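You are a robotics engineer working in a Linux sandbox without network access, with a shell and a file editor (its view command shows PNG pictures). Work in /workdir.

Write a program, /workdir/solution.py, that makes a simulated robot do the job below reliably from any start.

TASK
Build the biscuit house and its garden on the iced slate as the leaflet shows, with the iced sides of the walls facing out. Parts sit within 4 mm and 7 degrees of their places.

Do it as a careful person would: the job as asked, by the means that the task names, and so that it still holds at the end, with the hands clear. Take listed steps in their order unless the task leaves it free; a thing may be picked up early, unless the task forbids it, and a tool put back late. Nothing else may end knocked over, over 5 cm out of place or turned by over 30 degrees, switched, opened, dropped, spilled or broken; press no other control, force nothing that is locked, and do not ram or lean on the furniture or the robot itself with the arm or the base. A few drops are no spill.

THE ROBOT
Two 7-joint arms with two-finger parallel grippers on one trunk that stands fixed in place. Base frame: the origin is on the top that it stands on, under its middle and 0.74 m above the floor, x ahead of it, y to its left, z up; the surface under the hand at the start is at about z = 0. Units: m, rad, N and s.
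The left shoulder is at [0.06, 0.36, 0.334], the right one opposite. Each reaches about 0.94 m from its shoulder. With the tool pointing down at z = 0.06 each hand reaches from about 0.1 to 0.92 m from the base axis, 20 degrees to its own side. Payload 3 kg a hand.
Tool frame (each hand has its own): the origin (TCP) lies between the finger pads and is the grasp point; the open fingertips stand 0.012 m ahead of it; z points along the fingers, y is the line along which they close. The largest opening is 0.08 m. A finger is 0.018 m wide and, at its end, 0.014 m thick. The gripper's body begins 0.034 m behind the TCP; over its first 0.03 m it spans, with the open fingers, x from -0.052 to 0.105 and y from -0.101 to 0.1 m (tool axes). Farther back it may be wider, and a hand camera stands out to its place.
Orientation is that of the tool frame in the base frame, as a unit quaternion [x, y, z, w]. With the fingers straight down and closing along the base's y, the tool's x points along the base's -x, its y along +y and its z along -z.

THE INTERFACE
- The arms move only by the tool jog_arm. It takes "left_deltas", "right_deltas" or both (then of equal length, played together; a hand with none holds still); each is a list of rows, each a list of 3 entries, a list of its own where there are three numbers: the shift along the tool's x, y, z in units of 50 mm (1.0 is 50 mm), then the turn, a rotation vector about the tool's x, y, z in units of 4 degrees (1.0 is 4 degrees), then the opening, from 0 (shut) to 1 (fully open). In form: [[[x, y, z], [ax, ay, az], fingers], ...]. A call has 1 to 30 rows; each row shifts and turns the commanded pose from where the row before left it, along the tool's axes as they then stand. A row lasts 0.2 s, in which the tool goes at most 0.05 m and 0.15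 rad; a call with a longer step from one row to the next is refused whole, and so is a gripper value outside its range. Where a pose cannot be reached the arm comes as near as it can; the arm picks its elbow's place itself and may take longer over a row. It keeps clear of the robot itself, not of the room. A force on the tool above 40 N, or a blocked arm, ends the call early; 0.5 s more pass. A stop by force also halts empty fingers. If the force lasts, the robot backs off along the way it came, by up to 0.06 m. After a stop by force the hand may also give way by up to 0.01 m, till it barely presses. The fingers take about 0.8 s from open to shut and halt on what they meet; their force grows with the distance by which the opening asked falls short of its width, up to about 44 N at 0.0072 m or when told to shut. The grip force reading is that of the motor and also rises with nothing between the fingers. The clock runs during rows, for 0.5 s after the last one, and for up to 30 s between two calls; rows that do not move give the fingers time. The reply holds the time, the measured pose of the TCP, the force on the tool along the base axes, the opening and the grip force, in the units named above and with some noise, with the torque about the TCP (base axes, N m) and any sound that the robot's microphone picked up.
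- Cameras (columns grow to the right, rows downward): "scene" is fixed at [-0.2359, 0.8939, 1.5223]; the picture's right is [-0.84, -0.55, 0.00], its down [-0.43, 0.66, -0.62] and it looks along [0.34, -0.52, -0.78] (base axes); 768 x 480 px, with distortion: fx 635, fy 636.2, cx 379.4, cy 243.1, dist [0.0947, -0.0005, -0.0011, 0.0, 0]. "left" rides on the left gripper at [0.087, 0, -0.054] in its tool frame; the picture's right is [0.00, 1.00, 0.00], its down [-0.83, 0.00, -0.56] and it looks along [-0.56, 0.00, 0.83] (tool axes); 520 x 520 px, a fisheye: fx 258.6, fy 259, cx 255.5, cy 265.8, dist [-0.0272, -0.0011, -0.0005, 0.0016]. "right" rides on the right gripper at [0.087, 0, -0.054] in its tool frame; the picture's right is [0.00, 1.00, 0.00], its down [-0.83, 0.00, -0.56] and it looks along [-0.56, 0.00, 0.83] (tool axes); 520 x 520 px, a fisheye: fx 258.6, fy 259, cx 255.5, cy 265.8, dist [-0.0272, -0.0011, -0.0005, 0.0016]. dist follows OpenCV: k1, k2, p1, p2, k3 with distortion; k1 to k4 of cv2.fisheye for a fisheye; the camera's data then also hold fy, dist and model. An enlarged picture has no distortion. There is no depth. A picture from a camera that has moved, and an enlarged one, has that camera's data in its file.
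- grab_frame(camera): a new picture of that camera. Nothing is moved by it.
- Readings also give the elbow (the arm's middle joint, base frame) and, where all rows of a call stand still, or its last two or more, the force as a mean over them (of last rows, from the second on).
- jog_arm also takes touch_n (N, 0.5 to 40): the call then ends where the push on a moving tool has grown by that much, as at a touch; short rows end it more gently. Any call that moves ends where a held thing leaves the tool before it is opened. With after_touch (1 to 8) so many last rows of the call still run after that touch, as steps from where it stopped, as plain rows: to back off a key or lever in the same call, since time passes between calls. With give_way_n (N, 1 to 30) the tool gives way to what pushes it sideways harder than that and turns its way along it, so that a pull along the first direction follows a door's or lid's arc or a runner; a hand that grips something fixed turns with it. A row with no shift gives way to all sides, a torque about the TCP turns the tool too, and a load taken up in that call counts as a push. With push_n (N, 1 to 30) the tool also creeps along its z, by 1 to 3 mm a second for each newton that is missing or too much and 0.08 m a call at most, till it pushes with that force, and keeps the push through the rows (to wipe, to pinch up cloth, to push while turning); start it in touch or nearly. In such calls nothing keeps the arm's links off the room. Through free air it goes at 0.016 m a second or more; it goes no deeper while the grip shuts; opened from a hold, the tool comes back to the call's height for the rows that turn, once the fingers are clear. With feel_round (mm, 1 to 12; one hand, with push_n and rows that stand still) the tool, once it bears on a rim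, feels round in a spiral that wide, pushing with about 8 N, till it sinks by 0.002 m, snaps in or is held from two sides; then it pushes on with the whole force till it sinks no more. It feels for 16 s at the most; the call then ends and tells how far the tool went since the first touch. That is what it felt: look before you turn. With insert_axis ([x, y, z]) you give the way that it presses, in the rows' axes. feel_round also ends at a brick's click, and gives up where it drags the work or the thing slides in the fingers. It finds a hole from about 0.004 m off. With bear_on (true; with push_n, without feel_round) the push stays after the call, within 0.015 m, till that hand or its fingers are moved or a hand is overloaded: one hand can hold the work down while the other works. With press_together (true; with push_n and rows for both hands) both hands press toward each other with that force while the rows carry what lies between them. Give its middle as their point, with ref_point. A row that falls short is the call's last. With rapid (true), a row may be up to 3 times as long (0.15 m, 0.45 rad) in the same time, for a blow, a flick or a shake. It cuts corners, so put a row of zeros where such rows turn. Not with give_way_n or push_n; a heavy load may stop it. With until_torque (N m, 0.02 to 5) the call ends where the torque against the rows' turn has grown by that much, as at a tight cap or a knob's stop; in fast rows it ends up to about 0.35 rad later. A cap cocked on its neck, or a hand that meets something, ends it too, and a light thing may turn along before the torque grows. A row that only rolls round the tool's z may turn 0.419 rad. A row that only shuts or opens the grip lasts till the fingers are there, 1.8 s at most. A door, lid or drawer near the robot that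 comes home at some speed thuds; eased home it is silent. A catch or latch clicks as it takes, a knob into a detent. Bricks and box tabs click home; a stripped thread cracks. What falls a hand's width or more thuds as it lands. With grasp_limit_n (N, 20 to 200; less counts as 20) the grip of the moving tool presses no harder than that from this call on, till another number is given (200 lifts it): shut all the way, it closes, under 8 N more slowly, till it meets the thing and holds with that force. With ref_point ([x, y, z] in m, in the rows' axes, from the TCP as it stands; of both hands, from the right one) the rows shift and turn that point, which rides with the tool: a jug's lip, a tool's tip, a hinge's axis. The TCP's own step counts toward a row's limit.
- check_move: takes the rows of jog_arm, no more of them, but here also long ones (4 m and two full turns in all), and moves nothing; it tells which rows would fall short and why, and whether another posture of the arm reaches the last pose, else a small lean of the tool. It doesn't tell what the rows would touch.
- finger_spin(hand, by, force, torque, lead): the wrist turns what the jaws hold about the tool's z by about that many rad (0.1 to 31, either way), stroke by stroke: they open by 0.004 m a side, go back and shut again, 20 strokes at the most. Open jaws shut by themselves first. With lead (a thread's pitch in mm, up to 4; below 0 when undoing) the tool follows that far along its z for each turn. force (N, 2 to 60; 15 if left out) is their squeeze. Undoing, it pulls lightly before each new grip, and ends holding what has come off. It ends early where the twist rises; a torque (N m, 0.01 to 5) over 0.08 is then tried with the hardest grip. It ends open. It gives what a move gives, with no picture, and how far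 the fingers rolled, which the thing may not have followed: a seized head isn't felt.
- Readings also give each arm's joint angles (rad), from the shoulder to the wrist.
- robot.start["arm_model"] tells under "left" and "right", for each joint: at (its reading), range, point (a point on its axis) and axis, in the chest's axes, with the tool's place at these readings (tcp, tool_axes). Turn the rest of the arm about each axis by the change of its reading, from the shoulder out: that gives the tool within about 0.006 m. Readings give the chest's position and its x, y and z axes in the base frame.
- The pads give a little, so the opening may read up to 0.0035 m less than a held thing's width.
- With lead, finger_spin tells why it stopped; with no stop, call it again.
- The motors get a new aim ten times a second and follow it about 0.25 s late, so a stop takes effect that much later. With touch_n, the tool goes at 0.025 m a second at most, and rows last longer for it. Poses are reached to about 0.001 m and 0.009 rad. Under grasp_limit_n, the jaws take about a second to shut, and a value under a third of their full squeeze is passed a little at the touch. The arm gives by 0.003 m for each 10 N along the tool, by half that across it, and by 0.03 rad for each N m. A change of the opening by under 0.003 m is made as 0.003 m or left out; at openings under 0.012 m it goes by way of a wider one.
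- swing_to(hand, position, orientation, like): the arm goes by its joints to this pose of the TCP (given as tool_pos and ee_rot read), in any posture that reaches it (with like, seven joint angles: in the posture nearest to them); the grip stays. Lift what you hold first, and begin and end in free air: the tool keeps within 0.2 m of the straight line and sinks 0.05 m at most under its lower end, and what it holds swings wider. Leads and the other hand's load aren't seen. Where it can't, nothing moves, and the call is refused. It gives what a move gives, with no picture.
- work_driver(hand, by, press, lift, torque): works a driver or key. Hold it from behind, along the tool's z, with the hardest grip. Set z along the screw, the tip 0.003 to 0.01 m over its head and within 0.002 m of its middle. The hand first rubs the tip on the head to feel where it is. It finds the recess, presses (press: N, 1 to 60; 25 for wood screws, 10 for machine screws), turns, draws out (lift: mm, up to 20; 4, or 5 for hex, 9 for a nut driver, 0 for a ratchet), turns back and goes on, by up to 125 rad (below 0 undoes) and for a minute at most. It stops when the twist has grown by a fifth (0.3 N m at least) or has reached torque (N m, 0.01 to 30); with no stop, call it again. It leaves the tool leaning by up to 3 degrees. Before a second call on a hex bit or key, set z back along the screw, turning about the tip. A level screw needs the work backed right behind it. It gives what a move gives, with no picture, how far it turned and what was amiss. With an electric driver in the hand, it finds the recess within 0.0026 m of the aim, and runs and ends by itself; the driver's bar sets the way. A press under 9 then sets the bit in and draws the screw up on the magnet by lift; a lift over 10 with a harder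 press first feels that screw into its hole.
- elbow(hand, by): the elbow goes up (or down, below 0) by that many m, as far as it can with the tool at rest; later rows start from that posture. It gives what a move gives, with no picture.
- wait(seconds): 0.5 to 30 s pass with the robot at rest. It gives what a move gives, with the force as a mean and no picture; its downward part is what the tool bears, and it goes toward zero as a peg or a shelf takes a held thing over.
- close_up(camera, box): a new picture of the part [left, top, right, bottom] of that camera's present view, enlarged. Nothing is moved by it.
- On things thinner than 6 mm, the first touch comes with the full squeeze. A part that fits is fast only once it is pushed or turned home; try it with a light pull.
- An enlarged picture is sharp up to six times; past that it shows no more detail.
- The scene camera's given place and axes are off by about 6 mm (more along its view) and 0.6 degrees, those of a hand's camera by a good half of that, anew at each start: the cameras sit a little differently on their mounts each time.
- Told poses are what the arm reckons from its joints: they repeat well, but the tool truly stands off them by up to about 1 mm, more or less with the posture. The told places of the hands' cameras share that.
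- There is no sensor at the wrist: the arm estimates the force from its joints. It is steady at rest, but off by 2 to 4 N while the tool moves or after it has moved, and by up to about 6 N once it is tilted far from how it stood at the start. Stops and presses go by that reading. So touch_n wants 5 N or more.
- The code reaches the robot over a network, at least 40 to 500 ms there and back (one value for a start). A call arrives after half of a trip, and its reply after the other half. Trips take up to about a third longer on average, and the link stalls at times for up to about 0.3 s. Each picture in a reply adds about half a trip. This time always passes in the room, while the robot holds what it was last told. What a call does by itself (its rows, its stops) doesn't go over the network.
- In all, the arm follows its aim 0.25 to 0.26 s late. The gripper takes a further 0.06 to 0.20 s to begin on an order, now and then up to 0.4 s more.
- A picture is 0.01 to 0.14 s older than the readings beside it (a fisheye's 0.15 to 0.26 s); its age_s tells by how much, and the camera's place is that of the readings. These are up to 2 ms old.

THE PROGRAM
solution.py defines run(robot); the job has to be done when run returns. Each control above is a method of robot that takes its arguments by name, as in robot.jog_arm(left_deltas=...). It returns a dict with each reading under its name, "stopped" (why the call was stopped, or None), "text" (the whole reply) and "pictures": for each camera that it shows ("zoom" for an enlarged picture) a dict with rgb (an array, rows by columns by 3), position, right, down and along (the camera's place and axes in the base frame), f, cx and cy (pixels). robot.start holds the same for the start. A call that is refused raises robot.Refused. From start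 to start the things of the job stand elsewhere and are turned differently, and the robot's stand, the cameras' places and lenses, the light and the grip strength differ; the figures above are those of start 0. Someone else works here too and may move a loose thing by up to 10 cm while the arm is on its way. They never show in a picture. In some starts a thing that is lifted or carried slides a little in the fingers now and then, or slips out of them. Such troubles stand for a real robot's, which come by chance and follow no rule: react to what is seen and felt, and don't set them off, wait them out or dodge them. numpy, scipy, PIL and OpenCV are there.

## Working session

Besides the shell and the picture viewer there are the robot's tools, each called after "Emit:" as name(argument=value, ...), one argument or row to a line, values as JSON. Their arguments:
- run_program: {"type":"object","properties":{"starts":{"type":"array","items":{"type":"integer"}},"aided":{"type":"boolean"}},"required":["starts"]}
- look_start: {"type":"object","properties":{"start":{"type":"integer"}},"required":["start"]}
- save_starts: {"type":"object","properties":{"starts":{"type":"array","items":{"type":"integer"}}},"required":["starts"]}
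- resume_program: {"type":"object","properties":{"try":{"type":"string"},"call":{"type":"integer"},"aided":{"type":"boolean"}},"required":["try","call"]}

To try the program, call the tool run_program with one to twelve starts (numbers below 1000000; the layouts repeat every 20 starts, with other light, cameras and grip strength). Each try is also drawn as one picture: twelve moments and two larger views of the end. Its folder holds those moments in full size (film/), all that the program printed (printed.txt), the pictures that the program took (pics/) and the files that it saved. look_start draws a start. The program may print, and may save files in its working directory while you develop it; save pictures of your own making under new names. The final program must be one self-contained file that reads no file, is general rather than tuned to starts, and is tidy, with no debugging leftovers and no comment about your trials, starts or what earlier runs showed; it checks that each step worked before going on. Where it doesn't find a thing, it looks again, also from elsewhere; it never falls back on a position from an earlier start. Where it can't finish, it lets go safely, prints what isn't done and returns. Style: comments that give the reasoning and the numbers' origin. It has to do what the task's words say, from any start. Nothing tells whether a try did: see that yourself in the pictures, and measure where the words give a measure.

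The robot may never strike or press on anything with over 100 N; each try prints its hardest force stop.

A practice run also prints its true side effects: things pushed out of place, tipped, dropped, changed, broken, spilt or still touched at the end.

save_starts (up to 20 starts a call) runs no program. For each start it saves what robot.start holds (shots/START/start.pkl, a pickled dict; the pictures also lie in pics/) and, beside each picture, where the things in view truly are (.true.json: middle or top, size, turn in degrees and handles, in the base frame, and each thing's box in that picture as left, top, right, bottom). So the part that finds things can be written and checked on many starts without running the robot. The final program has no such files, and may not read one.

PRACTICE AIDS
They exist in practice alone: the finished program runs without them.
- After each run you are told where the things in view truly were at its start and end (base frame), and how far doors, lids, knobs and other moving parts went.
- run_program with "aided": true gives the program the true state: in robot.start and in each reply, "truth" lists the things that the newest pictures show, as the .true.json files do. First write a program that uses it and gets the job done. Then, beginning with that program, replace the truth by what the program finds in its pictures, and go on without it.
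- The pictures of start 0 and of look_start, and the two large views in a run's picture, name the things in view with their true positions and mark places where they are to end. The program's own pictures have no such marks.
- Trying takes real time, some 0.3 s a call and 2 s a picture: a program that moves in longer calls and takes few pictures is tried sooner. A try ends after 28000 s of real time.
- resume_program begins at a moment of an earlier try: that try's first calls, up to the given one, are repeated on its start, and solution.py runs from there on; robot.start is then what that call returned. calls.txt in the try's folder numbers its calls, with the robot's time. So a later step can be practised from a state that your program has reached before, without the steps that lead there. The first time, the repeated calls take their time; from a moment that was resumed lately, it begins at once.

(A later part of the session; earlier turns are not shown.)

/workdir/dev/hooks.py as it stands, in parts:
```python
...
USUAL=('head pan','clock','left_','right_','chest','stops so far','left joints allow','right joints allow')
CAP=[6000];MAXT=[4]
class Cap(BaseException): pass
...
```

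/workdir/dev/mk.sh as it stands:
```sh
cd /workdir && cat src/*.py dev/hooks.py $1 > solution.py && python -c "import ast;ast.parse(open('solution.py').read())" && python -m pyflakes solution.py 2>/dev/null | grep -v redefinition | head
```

```bash
cd /workdir; cat src/k_building.py
```

```text
# ---------------------------------------------------------------- building

TOLERANCE = 0.0032, radians(5.5)    # the task's 4 mm and 7 degrees, less what measuring may be off by
SEATED = 0.003, radians(4)          # a part is let go only this near the end of its way
MENDABLE = 0.008, radians(31)       # a part this near its place is set right without lifting it out
# After a jam the aim is varied by about half the play of a groove, along the slate's axes.
RETRIES = [(0, 0), (0, 0), (0.0007, 0.0007), (-0.0007, -0.0007)]
AWKWARD = 4.5       # the cost of a plan with several clearances near their least
SPARE_MOVES = 24    # for staging, mending and mishaps; more than a good run ever needs


def deviation(kind, pose, goal):
    """How far a part's middle is from where it should be, and by what angle it is turned from that."""
    length = norm(apply(pose, kind.middle) - apply(goal, kind.middle))
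    if kind.is_round:
        return length, math.acos(min(1.0, pose[:3, 2] @ goal[:3, 2]))
    return length, min(apart(pose, goal @ turn(angle * Z))[1] for angle in kind.turns)


class Builder:
    def __init__(self, robot):
        by_hand = {}
        for hand in HANDS:
            by_hand[hand] = Arm(hand, robot, by_hand)
        self.arms = list(by_hand.values())
        self.scene = Scene(self.arms)
        self.pilot = Pilot(self.scene)
        self.lookout = Lookout(self.arms, self.pilot)
        self.steps = leaflet()
        self.places = [place for step in self.steps for place in step]
        self.mishaps = Trouble, robot.Refused
        self.taken_from = None      # for the part in a hand: the arm's postures, its pose and the grasp then
        self.must_review = self.must_survey = False

    def holder(self):
        return next((arm for arm in self.arms if arm.load), None)

    def prepare(self):
        self.lookout.survey(self.places, [view for arm in self.arms for view in self.lookout.calibrate(arm)])

    def build(self):
        """Fills the places in their order. What is built is measured again after a step of several
        parts and before any mending; after a mishap the other parts are looked for anew, too."""
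        for _ in range(len(self.places) + SPARE_MOVES):
            try:
                if self.must_review:
                    self.review()
                empty = [place for place in self.places if not place.part]
                if self.must_survey and empty and not self.holder():
                    self.lookout.survey(empty)
                    self.must_survey = False
                place = next((place for place in self.places if not place.is_done), None)
                if not place:
                    return
                self.fill(place)
                step = next(step for step in self.steps if place in step)
                self.must_review = place.part and (not place.is_done or len(step) > 1 and place is step[-1])
            except self.mishaps as mishap:
                print("Looking again: %s." % mishap)
                note("TROUBLE", mishap)
                self.must_review = self.must_survey = True

    def errors(self, part, place):
        return deviation(part.kind, part.pose, self.scene.slate @ place.pose)

    def plan(self, part, way, failures=()):
        return plan_move(self.scene, self.arms, part, [self.scene.slate @ pose for pose in way], failures)

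    def fill(self, place):
        """Makes one move towards filling this place."""
        holder = self.holder()
        parts = [holder.load] if holder else [part for part in self.scene.parts if not part.place]
        parts = [part for part in parts if part.kind is place.kind]
        if holder and (place.part or not parts or len(place.failures) % 2 == 0):
            return self.put_back()      # a second failure calls for a new grasp
        if place.part:
            return self.mend(place.part, place)
        if not parts:
            raise Trouble("no %s was found" % place.kind.name)
        for part in parts:
            if not holder and is_within(self.errors(part, place), MENDABLE):
                return self.judge(part, place)
        plans = [(plan, part) for part in parts if (plan := self.plan(part, place.way, place.failures))]
        plan, part = min(plans, key=lambda choice: choice[0].cost, default=(None, parts[0]))
        if not holder and (not plan or plan.cost > AWKWARD) and self.ease(part, place, plan):
            return
        if not plan:
            if not holder:
                raise Trouble("no grasp suits the %s" % place.kind.name)
            return self.put_back()
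        note("PLAN", part.kind.name, plan.arm.hand, round(plan.cost, 2), show(plan.grasp))
        if holder or self.grip(plan, part):
            place.failures.append((plan.arm, plan.grasp))       # it counts as one until it has worked
            self.carry(plan)
            self.put(plan, place, place.way)
            place.failures.pop()

    def mend(self, part, place):
        """Takes a part that sits a little off, lifts it by 2 mm and sets it right."""
        way = [raised(place.pose, 0.002)] * 2 + [place.pose]
        plan = self.plan(part, way)
        note("MEND", part.kind.name, np.round(self.errors(part, place), 4), plan and (plan.arm.hand, round(plan.cost, 2), show(plan.grasp)))
        place.mendings += 1 if plan else 2
        if not plan:
            self.judge(part, place)
        elif self.grip(plan, part):
            self.put(plan, place, way)

    def ease(self, part, place, awkward_plan):
        """Prepares a part that no grasp brings to its place, or only an awkward one: it is set down
        elsewhere, a neighbour is taken out of the way, or it is drawn into the open. Tells whether
        one of these was tried."""
        scene = self.scene

        def is_easier():
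            plan = self.plan(part, place.way)
            return plan and (not awkward_plan or plan.cost < awkward_plan.cost - 1)

        if not awkward_plan and self.stage(part, is_easier):
            return True
        neighbours = sorted((p for p in scene.parts if p.kind.is_loose and not p.place and p is not part
                             and norm(p.middle - part.middle) < 0.15 + part.kind.radius),
                            key=lambda p: norm(p.middle - part.middle))
        for neighbour in neighbours:
            scene.parts.remove(neighbour)
            is_in_the_way = is_easier()
            scene.parts.append(neighbour)
            if is_in_the_way and self.stage(neighbour, is_easier):
                return True
        place.drags += 1
        if part.kind in STARS and place.drags <= (3 if awkward_plan else 6) and self.drag(part):
            return True
        # It may take more than one neighbour to make room.
        return not awkward_plan and any(self.stage(p, lambda: norm(p.middle - part.middle) > 0.2) for p in neighbours)

    def stage(self, part, is_helpful):
        """Moves a part to a free spot, upright or as it lies, if there is one where that helps."""
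        scene, kind, start = self.scene, part.kind, part.pose
        lowest = apply(start, kind.mesh.points)[:, 2].min()
        stances = [np.eye(4)] * (kind.is_loose or kind in (ROOF, ROLL))
        stances += [turn(a * Z) @ shift(*-start[:3, 3]) @ raised(start, start[2, 3] - lowest)
                    for a in around(6) if kind.is_round and not part.is_upright]
        for spot, stance in itertools.product(scene.free_spots(part)[:4], stances):
            stop = shift(*spot) @ stance
            plan = self.plan(part, [inv(scene.slate) @ raised(stop, height) for height in (0.015, 0.006, 0.001)])
            scene.lay(part, stop)
            helps, part.pose = plan and plan.cost < AWKWARD and is_helpful(), start
            if helps:
                note("STAGE", kind.name, plan.arm.hand, round(plan.cost, 2), np.round(spot, 3), show(plan.grasp))
                if self.grip(plan, part):
                    self.lift(plan.arm)
                    self.set_down(plan.putting, plan.arm.kinematics.forward(plan.putting[-1])[0][0])
                return True
        return False

    def drag(self, part):
        """Draws a star into the open with one fingertip; tells whether there was a way to try that."""
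        plan, step = plan_drag(self.scene, self.arms, part)
        if not plan:
            return False
        note("DRAG", part.kind.name, plan.arm.hand, round(plan.cost, 2), step.round(3), show(part.pose @ plan.grasp))
        arm = plan.arm
        self.approach(plan, part, raised(part.pose @ plan.grasp, APPROACH))
        tool = part.pose @ plan.grasp
        self.descend(arm, raised(tool, 0.008), part)
        arm.move(raised(tool, -0.004), pace=CREEP, guard=GUARD)
        note(" touch", show(inv(shift(*tool[:3, 3])) @ shift(*arm.pose[:3, 3])))
        pressed = raised(arm.pose, -0.0012)     # about 5 N, by the arm's give
        arm.move(pressed, shift(*step) @ pressed, pace=SLOW, guard=3 * GUARD)
        part.pose = shift(*arm.pose[:2, 3] - pressed[:2, 3]) @ part.pose
        arm.move(raised(arm.pose, APPROACH))
        self.must_survey = True
        return True

    def approach(self, plan, part, tool):
        """Brings the hand to this pose over the part, and measures the part from there."""
        is_there, plan.arm.opening = self.pilot.visit(plan.arm, plan.taking), plan.opening
        if not (is_there and (plan.arm.move(tool) or plan.arm.move(tool, pace=SLOW, guard=GUARD))):
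            self.scene.dead_ends.append((plan.arm, tool))
            raise Trouble("the way to the %s is blocked" % part.kind.name)
        if not self.lookout.confirm(plan.arm, part):
            raise Trouble("the %s is no longer where it was seen" % part.kind.name)

    def descend(self, arm, tool, part):
        """The last of the way to a part. The force reading may jump by itself, but not twice at one spot."""
        if not any(arm.move(tool, pace=SLOW, guard=GUARD) or apart(arm.pose, tool)[0] < 0.002 for _ in range(2)):
            self.scene.dead_ends.append((arm, tool))
            arm.move(backed_off(arm.pose, APPROACH))
            raise Trouble("the hand met something on its way to the %s" % part.kind.name)

    def grip(self, plan, part):
        """Closes the fingers on the part. Gives False if it lies so differently that the plan is void."""
        arm, planned, name = plan.arm, part.pose, part.kind.name
        self.approach(plan, part, backed_off(part.pose @ plan.grasp, APPROACH))
        tool = part.pose @ plan.grasp
        if part.kind.is_round and part.is_upright:      # its own turn doesn't matter
            tool = shift(*part.pose[:3, 3] - planned[:3, 3]) @ planned @ plan.grasp
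        solids = self.scene.solids(without=part).grown(-0.001)      # measuring again shifts it by about that
        if not is_within(apart(tool, planned @ plan.grasp), (0.006, radians(8))) \
                or np.isinf(crowding([tool], arm.opening, solids, part.solids)):
            return False
        arm.move(backed_off(tool, 0.025))
        arm.settle(backed_off(tool, 0.025), 0.0007)
        self.descend(arm, tool, part)
        if part.kind.is_fragile:
            arm.pinch(plan.width)
        else:
            arm.set_fingers(0)
        note(" grip", round(arm.gap, 4), plan.width, show(inv(tool) @ arm.pose))
        if not 0.8 * plan.width - 0.003 < arm.gap < plan.width + 0.004 or arm.squeeze < PINCH_FORCE:
            self.let_go(arm, plan.opening)
            raise Trouble("the fingers did not get hold of the %s" % name)
        arm.load, arm.grasp, arm.held_gap = part, inv(part.pose) @ arm.pose, arm.gap
        self.taken_from = plan.taking, part.pose, arm.grasp
        self.scene.parts.remove(part)
        if part.place:
            part.place.part, part.place = None, None
        return True

    def lift(self, arm):
        """Draws the part slowly out of its rack, and takes it up to the top of the hand's way down."""
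        top = arm.kinematics.forward(self.taken_from[0][0])[0][0]
        if arm.pose[2, 3] < top[2, 3] - 0.025:
            arm.move(raised(arm.pose, 0.02), pace=SLOW)
            arm.move(raised(arm.pose, top[2, 3] - arm.pose[2, 3]))

    def carry(self, plan):
        self.lift(plan.arm)
        if not self.pilot.visit(plan.arm, plan.putting):
            raise Trouble("the way to the slate is blocked")

    def let_go(self, arm, opening):
        arm.load = None
        arm.set_fingers(max(opening, 0.016))
        arm.move(backed_off(arm.pose, 0.025), pace=SLOW)
        arm.move(backed_off(arm.pose, APPROACH - 0.025))

    def put_back(self):
        """Returns the part in the hand to where it was taken. The hand finds its old pose more exactly
        than a picture tells the grasp, so that only counts where the part has clearly slid."""
        postures, pose, grasp = self.taken_from
        if not is_within(apart(grasp, self.holder().grasp), (0.004, radians(4))):
            grasp = self.holder().grasp
        self.set_down(postures, raised(pose @ grasp, 0.001))

    def set_down(self, postures, tool):
        """Sets the part in the hand down on the bench, or into its rack, at this pose of the tool."""
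        arm = self.holder()
        part = arm.load
        note("SET DOWN", part.kind.name)
        if not self.pilot.visit(arm, postures):
            raise Trouble("the way to the bench is blocked")
        arm.move(raised(tool, 0.025))
        arm.settle(raised(tool, 0.025))
        if not arm.move(tool, pace=CREEP, guard=GUARD) and not part.kind.is_loose:
            arm.feel_in()
        self.scene.lay(part, arm.pose @ inv(arm.grasp))
        self.scene.parts.append(part)
        self.let_go(arm, arm.gap + 2 * RELEASE_ROOM + 0.002)

    def put(self, plan, place, way):
        """Lowers the part in the hand along this way, lets it go at its end and looks at it there."""
        arm, part, scene = plan.arm, plan.arm.load, self.scene
        kind = part.kind
        planned = arm.kinematics.forward(plan.putting[-1])[0][0]

        def tool_at(pose):
            return min((scene.slate @ pose @ turn(angle * Z) @ arm.grasp for angle in kind.turns),
                       key=lambda tool: apart(tool, planned)[1])

        def is_at(pose, limits):
            return is_within(apart(arm.pose, tool_at(pose)), limits)

        def bring(*poses, pace=SLOW):
            """A part that sits far otherwise than planned would take the hand among the other things."""
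            if not is_within(apart(tool_at(end), planned), (0.025, radians(20))) \
                    or np.isinf(crowding([backed_off(tool_at(end), 0.002)], arm.gap + 0.002, scene.solids())):
                raise Trouble("the %s has shifted in the fingers" % kind.name)
            return arm.move(*map(tool_at, poses), pace=pace, guard=None if pace == FAST else GUARD)

        *upper, hover, mouth, end = way
        self.lookout.post_watcher(arm, Part(kind, scene.slate @ place.pose), np.r_[[arm.joints], plan.putting])
        self.lookout.gauge(arm, is_known=False)
        if arm.pose[2, 3] > tool_at(way[0])[2, 3] + 0.02 and not bring(raised(way[0], 0.015), pace=FAST):
            raise Trouble("the way down to the slate is blocked")
        for pose in upper:
            bring(pose)
        for offset in RETRIES:
            for _ in range(3):
                bring(hover)
                views = self.lookout.gauge(arm)
                if is_at(hover, (0.002, radians(2))):
                    break
            aim = shift(*offset) @ self.stick_offset(place, views)
            bring(aim @ mouth)
            arm.settle(tool_at(aim @ mouth))
            bring(aim @ blend(mouth, end, min(1, 0.010 / apart(mouth, end)[0])), end, pace=CREEP)
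            if place.is_slot and arm.pose[2, 3] > tool_at(end)[2, 3] + 0.003:
                arm.feel_in()
            self.lookout.gauge(arm)
            note(" seated", kind.name, show(inv(tool_at(end) @ inv(arm.grasp)) @ part.pose))
            if is_within(deviation(kind, part.pose, scene.slate @ end), SEATED):
                break
            arm.move(raised(arm.pose, mouth[2, 3] - (inv(scene.slate) @ part.pose)[2, 3]), pace=SLOW)
        else:
            raise Trouble("the %s does not go into its place" % kind.name)
        if not place.is_slot and not is_at(end, (0.001, radians(1.5))):
            arm.move(tool_at(end), pace=CREEP, guard=GUARD)
        part.pose = scene.slate @ place.pose @ inv(end) @ inv(scene.slate) @ arm.pose @ inv(arm.grasp)
        scene.parts.append(part)
        self.let_go(arm, arm.gap + 2 * RELEASE_ROOM + 0.002)
        if not self.lookout.inspect(arm, part, place):
            raise Trouble("the %s did not stay in its place" % kind.name)
        self.judge(part, place)

    def stick_offset(self, place, views):
        """For a part of the tree: how far the stick's top leans off the socket, in the slate's frame."""
        stick = self.scene.trunk()
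        if not (stick and place.is_in_tree):
            return np.eye(4)
        solids = self.scene.part_solids(stick) + self.holder().load.solids + SLATE_SOLIDS.at(self.scene.slate)
        upright = self.scene.slate @ shift(*SOCKET, SEAT)
        pose, agreed = refine(STICK, upright, views, [0.0003, 0.0003, 0.0003, 0.03, 0.03, 1e-6], solids,
                              frame=upright @ shift(z=0.006))
        keep("stick", STICK, pose, views, solids)
        top = apply(inv(upright) @ pose, (STICK_TOP - SEAT) * Z)
        note(" stick", round(agreed, 2), (1000 * top).round(1))
        return shift(*top[:2])

    def judge(self, part, place):
        """Counts a place as done if its part sits well, or if it sits near and mending has been tried enough."""
        errors = self.errors(part, place)
        place.part, part.place = (part, place) if is_within(errors, MENDABLE) else (None, None)
        place.is_done = is_within(errors, MENDABLE if place.mendings > 1 else TOLERANCE)
        note(" JUDGE", part.kind.name, show(inv(self.scene.slate @ place.pose) @ part.pose), np.round(errors, 4), place.is_done)

    def review(self):
        """Measures all that is built from several sides, and opens the places again where it is amiss.
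        Walls under a roof and the lower parts of the tree can't be seen, but they can't have been
        moved either."""
        if self.holder():
            self.pilot.go(self.holder(), PARKING[0])
        views = self.lookout.slate_views()
        built = [place for place in self.places if place.part]
        for i, place in enumerate(built):
            if any(p.is_in_tree and place.is_in_tree or (p.kind, place.kind) == (ROOF, WALL) for p in built[i + 1:]):
                continue
            if self.lookout.remeasure(place.part, place, views):
                self.judge(place.part, place)
            else:
                self.scene.parts.remove(place.part)
                place.part, place.is_done, self.must_survey = None, False, True
        self.must_review = False

    def finish(self):
        """Lets go of what is still held, takes the hands away and tells what is amiss."""
        try:
            if self.holder():
                self.put_back()
            for arm in self.arms:
                self.pilot.go(arm, PARKING[0])
        except self.mishaps as mishap:
            print("While clearing away: %s." % mishap)
        for place in self.places:
            if not place.part:
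                print("Not done: the %s is not in its place." % place.kind.name)
            elif not is_within(errors := self.errors(place.part, place), TOLERANCE):
                print("In doubt: the %s seems %.1f mm and %.0f degrees off."
                      % (place.kind.name, 1000 * errors[0], math.degrees(errors[1])))


def run(robot):
    builder = Builder(robot)
    try:
        builder.prepare()
        builder.build()
    except builder.mishaps as mishap:
        print("Stopped: %s." % mishap)
    builder.finish()
```

```bash
cd /workdir; sed -i 's/CAP=\[6000\]/CAP=[7500]/' dev/hooks.py; sh dev/mk.sh; wc -l solution.py; tail -3 solution.py
```

```text
2504 solution.py
    except Cap: note('CAP');print('dev cap')
    except Exception: note(traceback.format_exc());print(traceback.format_exc()[-600:])
    note('END real',round(time.time()-T0),'cpu',round(time.process_time()),'MB',__import__('resource').getrusage(0).ru_maxrss//1000)
```

Emit:
run_program(
  starts=[68,74,72,71,61,63,66,67,70,77],
)

```text
start 68: the program ran to its end; ended at 1376 s after 706 calls; force stops 0; side effects: house ridge broken; picture: runs/023_start68/film.png
truly, at the start (base frame, m): iced slate middle [0.359, 0.054, 0.014], turned -100.0 degrees; door gable middle [0.395, 0.402, 0.054], turned -90.0 degrees; biscuit wall middle [0.395, 0.273, 0.036], turned -90.0 degrees; biscuit roof middle [0.42, -0.165, 0.031], turned -90.0 degrees; biscuit fence middle [0.325, 0.438, 0.026], turned -90.0 degrees; round window gable middle [0.46, 0.402, 0.054], turned -90.0 degrees; biscuit wall middle [0.46, 0.273, 0.036], turned -90.0 degrees; biscuit roof middle [0.42, -0.26, 0.031], turned -90.0 degrees; biscuit fence middle [0.325, 0.358, 0.026], turned -90.0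 degrees; wafer roll middle [0.259, 0.395, 0.024], turned 0.0 degrees; sugar snowman middle [0.319, 0.26, 0.034], turned -177.0 degrees; chocolate stick middle [0.46, -0.345, 0.046], turned -90.0 degrees; large star biscuit middle [0.304, -0.154, 0.016], turned 167.0 degrees; medium star biscuit middle [0.212, -0.448, 0.006], turned -43.0 degrees; small star biscuit middle [0.28, -0.232, 0.016], turned -90.0 degrees; tiny star biscuit middle [0.269, -0.347, 0.016], turned -123.0 degrees
truly, at the end (base frame, m): iced slate middle [0.359, 0.054, 0.014], turned -100.0 degrees; door gable middle [0.341, 0.1, 0.06], turned -100.0 degrees; biscuit wall middle [0.4, 0.137, 0.042], turned 170.0 degrees; biscuit roof middle [0.398, 0.129, 0.094], turned 80.0 degrees; biscuit fence middle [0.324, 0.438, 0.026], turned -90.0 degrees; round window gable middle [0.442, 0.082, 0.06], turned 80.0 degrees; biscuit wall middle [0.383, 0.045, 0.042], turned -10.0 degrees; biscuit roof middle [0.385, 0.052, 0.094], turned -100.0 degrees; biscuit fence middle [0.325, 0.358, 0.026], turned -90.0 degrees; wafer roll middle [0.391, 0.09, 0.111], turned -100.0 degrees; sugar snowman middle [0.319, 0.26, 0.034], turned -176.0 degrees; chocolate stick middle [0.542, -0.167, 0.004], turned -96.0 degrees; large star biscuit middle [0.304, -0.154, 0.016], turned 167.0 degrees; medium star biscuit middle [0.212, -0.448, 0.006], turned -43.0 degrees; small star biscuit middle [0.28, -0.232, 0.016], turned -90.0 degrees; tiny star biscuit middle [0.269, -0.347, 0.016], turned -123.0 degrees
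Looking again: the chocolate stick slipped out of the fingers.
Looking again: no grasp suits the chocolate stick.
Looking again: no chocolate stick was found.
Looking again: no chocolate stick was found.
Looking again: no chocolate stick was found.
dev cap

start 74: the program ran to its end; ended at 1601 s after 921 calls; force stops 0; side effects: none; picture: runs/023_start74/film.png
truly, at the start (base frame, m): iced slate middle [0.329, 0.071, 0.014], turned -11.0 degrees; door gable middle [0.395, 0.402, 0.054], turned -90.0 degrees; biscuit wall middle [0.395, 0.273, 0.036], turned -90.0 degrees; biscuit roof middle [0.42, -0.165, 0.031], turned -90.0 degrees; biscuit fence middle [0.325, 0.438, 0.026], turned -90.0 degrees; round window gable middle [0.46, 0.402, 0.054], turned -90.0 degrees; biscuit wall middle [0.46, 0.273, 0.036], turned -90.0 degrees; biscuit roof middle [0.42, -0.26, 0.031], turned -90.0 degrees; biscuit fence middle [0.325, 0.358, 0.026], turned -90.0 degrees; wafer roll middle [0.259, 0.395, 0.024], turned 0.0 degrees; sugar snowman middle [0.362, 0.504, 0.024], turned 6.0 degrees; chocolate stick middle [0.46, -0.345, 0.046], turned -90.0 degrees; large star biscuit middle [0.297, -0.154, 0.016], turned 85.0 degrees; medium star biscuit middle [0.183, -0.427, 0.006], turned 145.0 degrees; small star biscuit middle [0.28, -0.232, 0.016], turned -90.0 degrees; tiny star biscuit middle [0.266, -0.323, 0.016], turned -25.0 degrees
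truly, at the end (base frame, m): iced slate middle [0.329, 0.071, 0.014], turned -11.0 degrees; door gable middle [0.284, 0.055, 0.06], turned -11.0 degrees; biscuit wall middle [0.248, 0.114, 0.042], turned -101.0 degrees; biscuit roof middle [0.255, 0.111, 0.094], turned 169.0 degrees; biscuit fence middle [0.317, -0.008, 0.032], turned 169.0 degrees; round window gable middle [0.303, 0.154, 0.06], turned 169.0 degrees; biscuit roof middle [0.332, 0.097, 0.094], turned -11.0 degrees; biscuit fence middle [0.227, 0.01, 0.032], turned 168.0 degrees; wafer roll middle [0.293, 0.104, 0.112], turned 169.0 degrees; sugar snowman middle [0.4, -0.006, 0.04], turned -63.0 degrees; large star biscuit middle [0.424, 0.082, 0.034], turned 107.0 degrees; medium star biscuit middle [0.423, 0.082, 0.045], turned -133.0 degrees; small star biscuit middle [0.423, 0.082, 0.056], turned -131.0 degrees; tiny star biscuit middle [0.423, 0.082, 0.067], turned -72.0 degrees; meringue tip middle [0.423, 0.083, 0.089], turned 5.0 degrees; open biscuit bag middle [0.294, -0.601, 0.121], turned -92.0 degrees
Looking again: the roof slipped out of the fingers.
Looking again: the medium star slipped out of the fingers.

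start 72: the program ran to its end; ended at 1515 s after 772 calls; force stops 0; side effects: none; picture: runs/023_start72/film.png
truly, at the start (base frame, m): iced slate middle [0.266, -0.045, 0.014], turned 178.0 degrees; door gable middle [0.388, 0.282, 0.054], turned -89.0 degrees; biscuit wall middle [0.389, 0.153, 0.036], turned -89.0 degrees; biscuit roof middle [0.42, -0.265, 0.031], turned -90.0 degrees; biscuit fence middle [0.317, 0.317, 0.026], turned -89.0 degrees; round window gable middle [0.453, 0.283, 0.054], turned -89.0 degrees; biscuit wall middle [0.454, 0.154, 0.036], turned -89.0 degrees; biscuit roof middle [0.42, -0.36, 0.031], turned -90.0 degrees; biscuit fence middle [0.318, 0.237, 0.026], turned -89.0 degrees; wafer roll middle [0.251, 0.273, 0.024], turned 1.0 degrees; sugar snowman middle [0.293, 0.185, 0.034], turned 94.0 degrees; chocolate stick middle [0.46, -0.445, 0.046], turned -90.0 degrees; large star biscuit middle [0.273, -0.222, 0.016], turned -102.0 degrees; medium star biscuit middle [0.261, -0.524, 0.006], turned -179.0 degrees; small star biscuit middle [0.28, -0.332, 0.016], turned -90.0 degrees; tiny star biscuit middle [0.28, -0.45, 0.016], turned -90.0 degrees
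truly, at the end (base frame, m): iced slate middle [0.266, -0.045, 0.014], turned 178.0 degrees; door gable middle [0.309, -0.023, 0.06], turned 178.0 degrees; biscuit roof middle [0.347, -0.074, 0.094], turned -2.0 degrees; biscuit fence middle [0.357, 0.032, 0.032], turned -2.0 degrees; round window gable middle [0.306, -0.123, 0.06], turned -2.0 degrees; biscuit wall middle [0.261, -0.071, 0.042], turned -92.0 degrees; biscuit roof middle [0.268, -0.071, 0.094], turned -2.0 degrees; biscuit fence middle [0.265, 0.035, 0.032], turned -2.0 degrees; wafer roll middle [0.307, -0.072, 0.112], turned 178.0 degrees; sugar snowman middle [0.183, 0.019, 0.04], turned 62.0 degrees; large star biscuit middle [0.175, -0.073, 0.034], turned 179.0 degrees; medium star biscuit middle [0.175, -0.073, 0.045], turned -62.0 degrees; small star biscuit middle [0.176, -0.072, 0.056], turned -1.0 degrees; tiny star biscuit middle [0.176, -0.073, 0.067], turned -2.0 degrees; meringue tip middle [0.175, -0.072, 0.089], turned 104.0 degrees; open biscuit bag middle [0.294, -0.701, 0.121], turned -92.0 degrees

start 71: the program ran to its end; ended at 1553 s after 894 calls; force stops 0; side effects: none; picture: runs/023_start71/film.png
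truly, at the start (base frame, m): iced slate middle [0.282, -0.049, 0.014], turned 145.0 degrees; door gable middle [0.395, 0.302, 0.054], turned -90.0 degrees; biscuit wall middle [0.395, 0.173, 0.036], turned -90.0 degrees; biscuit roof middle [0.42, -0.265, 0.031], turned -90.0 degrees; biscuit fence middle [0.325, 0.338, 0.026], turned -90.0 degrees; round window gable middle [0.46, 0.302, 0.054], turned -90.0 degrees; biscuit wall middle [0.46, 0.173, 0.036], turned -90.0 degrees; biscuit roof middle [0.42, -0.36, 0.031], turned -90.0 degrees; biscuit fence middle [0.325, 0.258, 0.026], turned -90.0 degrees; wafer roll middle [0.259, 0.295, 0.024], turned 0.0 degrees; chocolate stick middle [0.46, -0.445, 0.046], turned -90.0 degrees; large star biscuit middle [0.252, -0.259, 0.016], turned -5.0 degrees; medium star biscuit middle [0.266, -0.463, 0.016], turned -103.0 degrees; small star biscuit middle [0.28, -0.332, 0.016], turned -90.0 degrees; tiny star biscuit middle [0.272, -0.532, 0.006], turned -6.0 degrees; meringue tip middle [0.447, -0.517, 0.01], turned -149.0 degrees
truly, at the end (base frame, m): iced slate middle [0.282, -0.049, 0.014], turned 145.0 degrees; door gable middle [0.33, -0.053, 0.06], turned 145.0 degrees; biscuit wall middle [0.34, -0.121, 0.042], turned 55.0 degrees; biscuit roof middle [0.333, -0.117, 0.094], turned -35.0 degrees; biscuit fence middle [0.324, 0.019, 0.032], turned -35.0 degrees; round window gable middle [0.273, -0.136, 0.06], turned -35.0 degrees; biscuit wall middle [0.263, -0.068, 0.042], turned -125.0 degrees; biscuit roof middle [0.269, -0.072, 0.094], turned -35.0 degrees; biscuit fence middle [0.4, -0.033, 0.032], turned -35.0 degrees; wafer roll middle [0.301, -0.095, 0.112], turned 145.0 degrees; sugar snowman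 middle [0.248, 0.05, 0.04], turned -21.0 degrees; large star biscuit middle [0.191, -0.022, 0.034], turned 85.0 degrees; medium star biscuit middle [0.191, -0.022, 0.045], turned -35.0 degrees; small star biscuit middle [0.191, -0.021, 0.056], turned -34.0 degrees; tiny star biscuit middle [0.192, -0.022, 0.067], turned 22.0 degrees; meringue tip middle [0.191, -0.022, 0.089], turned 96.0 degrees
Looking again: the fingers did not get hold of the meringue tip.

start 61: the program ran to its end; ended at 1177 s after 743 calls; force stops 0; side effects: house ridge broken; picture: runs/023_start61/film.png
truly, at the start (base frame, m): iced slate middle [0.332, -0.046, 0.014], turned -100.0 degrees; door gable middle [0.395, 0.302, 0.054], turned -90.0 degrees; biscuit wall middle [0.395, 0.173, 0.036], turned -90.0 degrees; biscuit roof middle [0.42, -0.265, 0.031], turned -90.0 degrees; biscuit fence middle [0.325, 0.338, 0.026], turned -90.0 degrees; round window gable middle [0.46, 0.302, 0.054], turned -90.0 degrees; biscuit wall middle [0.46, 0.173, 0.036], turned -90.0 degrees; biscuit roof middle [0.42, -0.36, 0.031], turned -90.0 degrees; biscuit fence middle [0.325, 0.258, 0.026], turned -90.0 degrees; wafer roll middle [0.259, 0.295, 0.024], turned 0.0 degrees; sugar snowman middle [0.16, 0.254, 0.024], turned 111.0 degrees; chocolate stick middle [0.46, -0.445, 0.046], turned -90.0 degrees; large star biscuit middle [0.395, -0.449, 0.016], turned -169.0 degrees; medium star biscuit middle [0.238, -0.528, 0.006], turned 179.0 degrees; small star biscuit middle [0.258, -0.34, 0.016], turned 176.0 degrees; tiny star biscuit middle [0.28, -0.45, 0.016], turned -90.0 degrees
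truly, at the end (base frame, m): iced slate middle [0.332, -0.046, 0.014], turned -100.0 degrees; door gable middle [0.315, -0.001, 0.06], turned -100.0 degrees; biscuit wall middle [0.372, 0.037, 0.042], turned 170.0 degrees; biscuit roof middle [0.372, 0.029, 0.094], turned 80.0 degrees; biscuit fence middle [0.325, 0.338, 0.026], turned -90.0 degrees; round window gable middle [0.414, -0.018, 0.06], turned 80.0 degrees; biscuit roof middle [0.357, -0.048, 0.094], turned 80.0 degrees; biscuit fence middle [0.325, 0.258, 0.026], turned -90.0 degrees; wafer roll middle [0.293, 0.256, 0.014], turned -7.0 degrees; sugar snowman middle [0.16, 0.254, 0.024], turned 111.0 degrees; chocolate stick middle [0.46, -0.445, 0.046], turned -90.0 degrees; large star biscuit middle [0.395, -0.449, 0.016], turned -169.0 degrees; medium star biscuit middle [0.238, -0.528, 0.006], turned 179.0 degrees; small star biscuit middle [0.258, -0.34, 0.016], turned 176.0 degrees; tiny star biscuit middle [0.28, -0.45, 0.016], turned -90.0 degrees; meringue tip middle [0.329, -0.349, 0.027], turned 173.0 degrees
Looking again: the wafer roll slipped out of the fingers.
Looking again: the fingers did not get hold of the wafer roll.
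Looking again: the fingers did not get hold of the wafer roll.
Looking again: no wafer roll was found.
Looking again: the fingers did not get hold of the wafer roll.
dev cap

start 63: the program ran to its end; ended at 985 s after 630 calls; force stops 0; side effects: none; picture: runs/023_start63/film.png
truly, at the start (base frame, m): iced slate middle [0.344, 0.045, 0.014], turned -92.0 degrees; door gable middle [0.393, 0.395, 0.054], turned -92.0 degrees; biscuit wall middle [0.388, 0.266, 0.036], turned -92.0 degrees; biscuit roof middle [0.42, -0.165, 0.031], turned -90.0 degrees; biscuit fence middle [0.324, 0.434, 0.026], turned -92.0 degrees; round window gable middle [0.458, 0.393, 0.054], turned -92.0 degrees; biscuit wall middle [0.453, 0.264, 0.036], turned -92.0 degrees; biscuit roof middle [0.42, -0.26, 0.031], turned -90.0 degrees; biscuit fence middle [0.321, 0.354, 0.026], turned -92.0 degrees; wafer roll middle [0.256, 0.393, 0.024], turned -2.0 degrees; sugar snowman middle [0.351, 0.31, 0.034], turned -4.0 degrees; chocolate stick middle [0.46, -0.345, 0.046], turned -90.0 degrees; large star biscuit middle [0.281, -0.138, 0.016], turned -73.0 degrees; medium star biscuit middle [0.28, -0.293, 0.016], turned -90.0 degrees; small star biscuit middle [0.28, -0.232, 0.016], turned -90.0 degrees; tiny star biscuit middle [0.26, -0.351, 0.016], turned -147.0 degrees
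truly, at the end (base frame, m): iced slate middle [0.344, 0.045, 0.014], turned -92.0 degrees; door gable middle [0.321, 0.088, 0.06], turned -92.0 degrees; biscuit wall middle [0.373, 0.132, 0.042], turned 178.0 degrees; biscuit roof middle [0.369, 0.047, 0.094], turned -93.0 degrees; biscuit fence middle [0.325, 0.434, 0.026], turned -92.0 degrees; round window gable middle [0.422, 0.084, 0.06], turned 88.0 degrees; biscuit wall middle [0.371, 0.039, 0.042], turned -2.0 degrees; biscuit roof middle [0.365, -0.016, 0.051], turned -92.0 degrees; biscuit fence middle [0.323, 0.354, 0.026], turned -92.0 degrees; wafer roll middle [0.258, 0.393, 0.024], turned -2.0 degrees; sugar snowman middle [0.352, 0.31, 0.034], turned -4.0 degrees; chocolate stick middle [0.46, -0.345, 0.046], turned -90.0 degrees; large star biscuit middle [0.281, -0.138, 0.016], turned -73.0 degrees; medium star biscuit middle [0.28, -0.293, 0.016], turned -90.0 degrees; small star biscuit middle [0.28, -0.232, 0.016], turned -90.0 degrees; tiny star biscuit middle [0.26, -0.351, 0.016], turned -147.0 degrees
Looking again: the round window gable slipped out of the fingers.
Looking again: the roof did not stay in its place.
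Looking again: no roof was found.
Looking again: no roof was found.
Looking again: no roof was found.
dev cap

start 66: the program ran to its end; ended at 1374 s after 686 calls; force stops 0; side effects: none; picture: runs/023_start66/film.png
truly, at the start (base frame, m): iced slate middle [0.333, 0.065, 0.014], turned -92.0 degrees; door gable middle [0.395, 0.402, 0.054], turned -90.0 degrees; biscuit wall middle [0.395, 0.273, 0.036], turned -90.0 degrees; biscuit roof middle [0.42, -0.165, 0.031], turned -90.0 degrees; biscuit fence middle [0.325, 0.438, 0.026], turned -90.0 degrees; round window gable middle [0.46, 0.402, 0.054], turned -90.0 degrees; biscuit wall middle [0.46, 0.273, 0.036], turned -90.0 degrees; biscuit roof middle [0.42, -0.26, 0.031], turned -90.0 degrees; biscuit fence middle [0.325, 0.358, 0.026], turned -90.0 degrees; wafer roll middle [0.259, 0.395, 0.024], turned 0.0 degrees; sugar snowman middle [0.32, 0.499, 0.024], turned -10.0 degrees; chocolate stick middle [0.46, -0.345, 0.046], turned -90.0 degrees; large star biscuit middle [0.284, -0.123, 0.016], turned 92.0 degrees; medium star biscuit middle [0.28, -0.293, 0.016], turned -90.0 degrees; small star biscuit middle [0.265, -0.231, 0.016], turned 146.0 degrees; tiny star biscuit middle [0.28, -0.35, 0.016], turned -90.0 degrees
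truly, at the end (base frame, m): iced slate middle [0.333, 0.065, 0.014], turned -92.0 degrees; door gable middle [0.31, 0.108, 0.06], turned -92.0 degrees; biscuit wall middle [0.362, 0.152, 0.042], turned 178.0 degrees; biscuit roof middle [0.357, 0.067, 0.094], turned -92.0 degrees; biscuit fence middle [0.324, 0.438, 0.026], turned -90.0 degrees; round window gable middle [0.41, 0.105, 0.06], turned 89.0 degrees; biscuit wall middle [0.359, 0.059, 0.042], turned -2.0 degrees; biscuit roof middle [0.359, 0.004, 0.051], turned -92.0 degrees; biscuit fence middle [0.324, 0.358, 0.026], turned -90.0 degrees; wafer roll middle [0.258, 0.395, 0.024], turned 0.0 degrees; sugar snowman middle [0.32, 0.499, 0.024], turned -10.0 degrees; chocolate stick middle [0.46, -0.345, 0.046], turned -90.0 degrees; large star biscuit middle [0.284, -0.123, 0.016], turned 92.0 degrees; medium star biscuit middle [0.28, -0.293, 0.016], turned -90.0 degrees; small star biscuit middle [0.265, -0.231, 0.016], turned 146.0 degrees; tiny star biscuit middle [0.28, -0.35, 0.016], turned -90.0 degrees
Looking again: the roof did not stay in its place.
Looking again: no roof was found.
Looking again: no roof was found.
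Looking again: no roof was found.
Looking again: no roof was found.
dev cap

start 67: the program ran to its end; ended at 1436 s after 827 calls; force stops 1, the hardest at 46 N; side effects: none; picture: runs/023_start67/film.png
truly, at the start (base frame, m): iced slate middle [0.318, 0.052, 0.014], turned -28.0 degrees; door gable middle [0.395, 0.402, 0.054], turned -90.0 degrees; biscuit wall middle [0.395, 0.273, 0.036], turned -90.0 degrees; biscuit roof middle [0.42, -0.165, 0.031], turned -90.0 degrees; biscuit fence middle [0.325, 0.438, 0.026], turned -90.0 degrees; round window gable middle [0.46, 0.402, 0.054], turned -90.0 degrees; biscuit wall middle [0.46, 0.273, 0.036], turned -90.0 degrees; biscuit roof middle [0.42, -0.26, 0.031], turned -90.0 degrees; biscuit fence middle [0.325, 0.358, 0.026], turned -90.0 degrees; wafer roll middle [0.259, 0.395, 0.024], turned 0.0 degrees; sugar snowman middle [0.261, 0.268, 0.034], turned 44.0 degrees; chocolate stick middle [0.46, -0.345, 0.046], turned -90.0 degrees; large star biscuit middle [0.28, -0.16, 0.016], turned -90.0 degrees; medium star biscuit middle [0.237, -0.427, 0.006], turned 137.0 degrees; small star biscuit middle [0.264, -0.229, 0.016], turned -63.0 degrees; tiny star biscuit middle [0.269, -0.342, 0.016], turned 16.0 degrees
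truly, at the end (base frame, m): iced slate middle [0.318, 0.052, 0.014], turned -28.0 degrees; door gable middle [0.27, 0.05, 0.06], turned -28.0 degrees; biscuit roof middle [0.259, 0.114, 0.094], turned 152.0 degrees; biscuit fence middle [0.202, 0.023, 0.032], turned 152.0 degrees; round window gable middle [0.317, 0.138, 0.06], turned 153.0 degrees; biscuit wall middle [0.334, 0.073, 0.042], turned 62.0 degrees; biscuit roof middle [0.328, 0.076, 0.094], turned -28.0 degrees; biscuit fence middle [0.284, -0.021, 0.032], turned 152.0 degrees; wafer roll middle [0.293, 0.093, 0.112], turned -28.0 degrees; sugar snowman middle [0.364, -0.042, 0.04], turned 25.0 degrees; large star biscuit middle [0.411, 0.035, 0.034], turned -147.0 degrees; medium star biscuit middle [0.411, 0.035, 0.045], turned 33.0 degrees; small star biscuit middle [0.411, 0.035, 0.056], turned -146.0 degrees; tiny star biscuit middle [0.411, 0.036, 0.067], turned 30.0 degrees; meringue tip middle [0.412, 0.036, 0.089], turned -13.0 degrees; open biscuit bag middle [0.294, -0.601, 0.121], turned -92.0 degrees

start 70: the program ran to its end; ended at 1395 s after 783 calls; force stops 0; side effects: none; picture: runs/023_start70/film.png
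truly, at the start (base frame, m): iced slate middle [0.266, 0.06, 0.014], turned -22.0 degrees; door gable middle [0.395, 0.402, 0.054], turned -90.0 degrees; biscuit wall middle [0.395, 0.273, 0.036], turned -90.0 degrees; biscuit roof middle [0.42, -0.165, 0.031], turned -90.0 degrees; biscuit fence middle [0.325, 0.438, 0.026], turned -90.0 degrees; round window gable middle [0.46, 0.402, 0.054], turned -90.0 degrees; biscuit wall middle [0.46, 0.273, 0.036], turned -90.0 degrees; biscuit roof middle [0.42, -0.26, 0.031], turned -90.0 degrees; biscuit fence middle [0.325, 0.358, 0.026], turned -90.0 degrees; wafer roll middle [0.259, 0.395, 0.024], turned 0.0 degrees; sugar snowman middle [0.35, 0.278, 0.034], turned -5.0 degrees; chocolate stick middle [0.46, -0.345, 0.046], turned -90.0 degrees; large star biscuit middle [0.28, -0.16, 0.016], turned -90.0 degrees; medium star biscuit middle [0.28, -0.293, 0.016], turned -90.0 degrees; small star biscuit middle [0.28, -0.232, 0.016], turned -90.0 degrees; tiny star biscuit middle [0.28, -0.418, 0.006], turned -46.0 degrees
truly, at the end (base frame, m): iced slate middle [0.266, 0.06, 0.014], turned -22.0 degrees; door gable middle [0.218, 0.053, 0.06], turned -22.0 degrees; biscuit roof middle [0.273, 0.085, 0.094], turned -22.0 degrees; biscuit fence middle [0.241, -0.016, 0.032], turned 158.0 degrees; round window gable middle [0.255, 0.146, 0.06], turned 158.0 degrees; biscuit roof middle [0.2, 0.115, 0.094], turned 158.0 degrees; biscuit fence middle [0.154, 0.018, 0.032], turned 157.0 degrees; wafer roll middle [0.237, 0.1, 0.112], turned 158.0 degrees; sugar snowman middle [0.322, -0.029, 0.04], turned -82.0 degrees; large star biscuit middle [0.361, 0.054, 0.034], turned -82.0 degrees; medium star biscuit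 middle [0.36, 0.055, 0.045], turned -143.0 degrees; small star biscuit middle [0.36, 0.055, 0.056], turned -142.0 degrees; tiny star biscuit middle [0.36, 0.055, 0.067], turned -141.0 degrees; meringue tip middle [0.361, 0.055, 0.089], turned 173.0 degrees; open biscuit bag middle [0.294, -0.601, 0.121], turned -92.0 degrees; bag sealer power button middle [0.524, -0.605, 0.14], slid to -0.0 (shut 0.0, open 0.004)
truly, parts that move: bag sealer power button slides from 0 (shut) to 4 (open) mm: -0 at the start, -0 to -0 on the way, -0 at the end

start 77: the program ran to its end; ended at 1310 s after 766 calls; force stops 0; side effects: house tip broken; picture: runs/023_start77/film.png
truly, at the start (base frame, m): iced slate middle [0.281, -0.042, 0.014], turned -168.0 degrees; door gable middle [0.345, 0.302, 0.054], turned -90.0 degrees; biscuit wall middle [0.345, 0.173, 0.036], turned -90.0 degrees; biscuit roof middle [0.37, -0.265, 0.031], turned -90.0 degrees; biscuit fence middle [0.275, 0.338, 0.026], turned -90.0 degrees; round window gable middle [0.41, 0.302, 0.054], turned -90.0 degrees; biscuit wall middle [0.41, 0.173, 0.036], turned -90.0 degrees; biscuit roof middle [0.37, -0.36, 0.031], turned -90.0 degrees; biscuit fence middle [0.275, 0.258, 0.026], turned -90.0 degrees; wafer roll middle [0.209, 0.295, 0.024], turned 0.0 degrees; sugar snowman middle [0.153, 0.225, 0.024], turned 91.0 degrees; chocolate stick middle [0.41, -0.445, 0.046], turned -90.0 degrees; large star biscuit middle [0.233, -0.23, 0.016], turned -114.0 degrees; medium star biscuit middle [0.23, -0.393, 0.016], turned -90.0 degrees; small star biscuit middle [0.23, -0.332, 0.016], turned -90.0 degrees; tiny star biscuit middle [0.23, -0.45, 0.016], turned -90.0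 degrees
truly, at the end (base frame, m): iced slate middle [0.281, -0.042, 0.014], turned -168.0 degrees; door gable middle [0.317, -0.009, 0.06], turned -168.0 degrees; biscuit roof middle [0.366, -0.051, 0.094], turned 12.0 degrees; biscuit fence middle [0.275, 0.338, 0.026], turned -90.0 degrees; round window gable middle [0.338, -0.108, 0.06], turned 12.0 degrees; biscuit wall middle [0.282, -0.068, 0.042], turned -78.0 degrees; biscuit roof middle [0.289, -0.067, 0.094], turned -168.0 degrees; biscuit fence middle [0.275, 0.258, 0.026], turned -90.0 degrees; wafer roll middle [0.328, -0.059, 0.112], turned 12.0 degrees; sugar snowman middle [0.153, 0.225, 0.024], turned 91.0 degrees; chocolate stick middle [0.2, -0.09, 0.052], turned -55.0 degrees; large star biscuit middle [0.199, -0.089, 0.034], turned -48.0 degrees; medium star biscuit middle [0.23, -0.393, 0.016], turned -90.0 degrees; small star biscuit middle [0.23, -0.332, 0.016], turned -90.0 degrees; tiny star biscuit middle [0.23, -0.45, 0.016], turned -90.0 degrees; meringue tip middle [0.271, -0.448, 0.027], turned 106.0 degrees
Looking again: the fingers did not get hold of the meringue tip.
Looking again: the fingers did not get hold of the meringue tip.
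Looking again: the fingers did not get hold of the meringue tip.
Looking again: the fingers did not get hold of the meringue tip.
Looking again: the fingers did not get hold of the meringue tip.
dev cap
```

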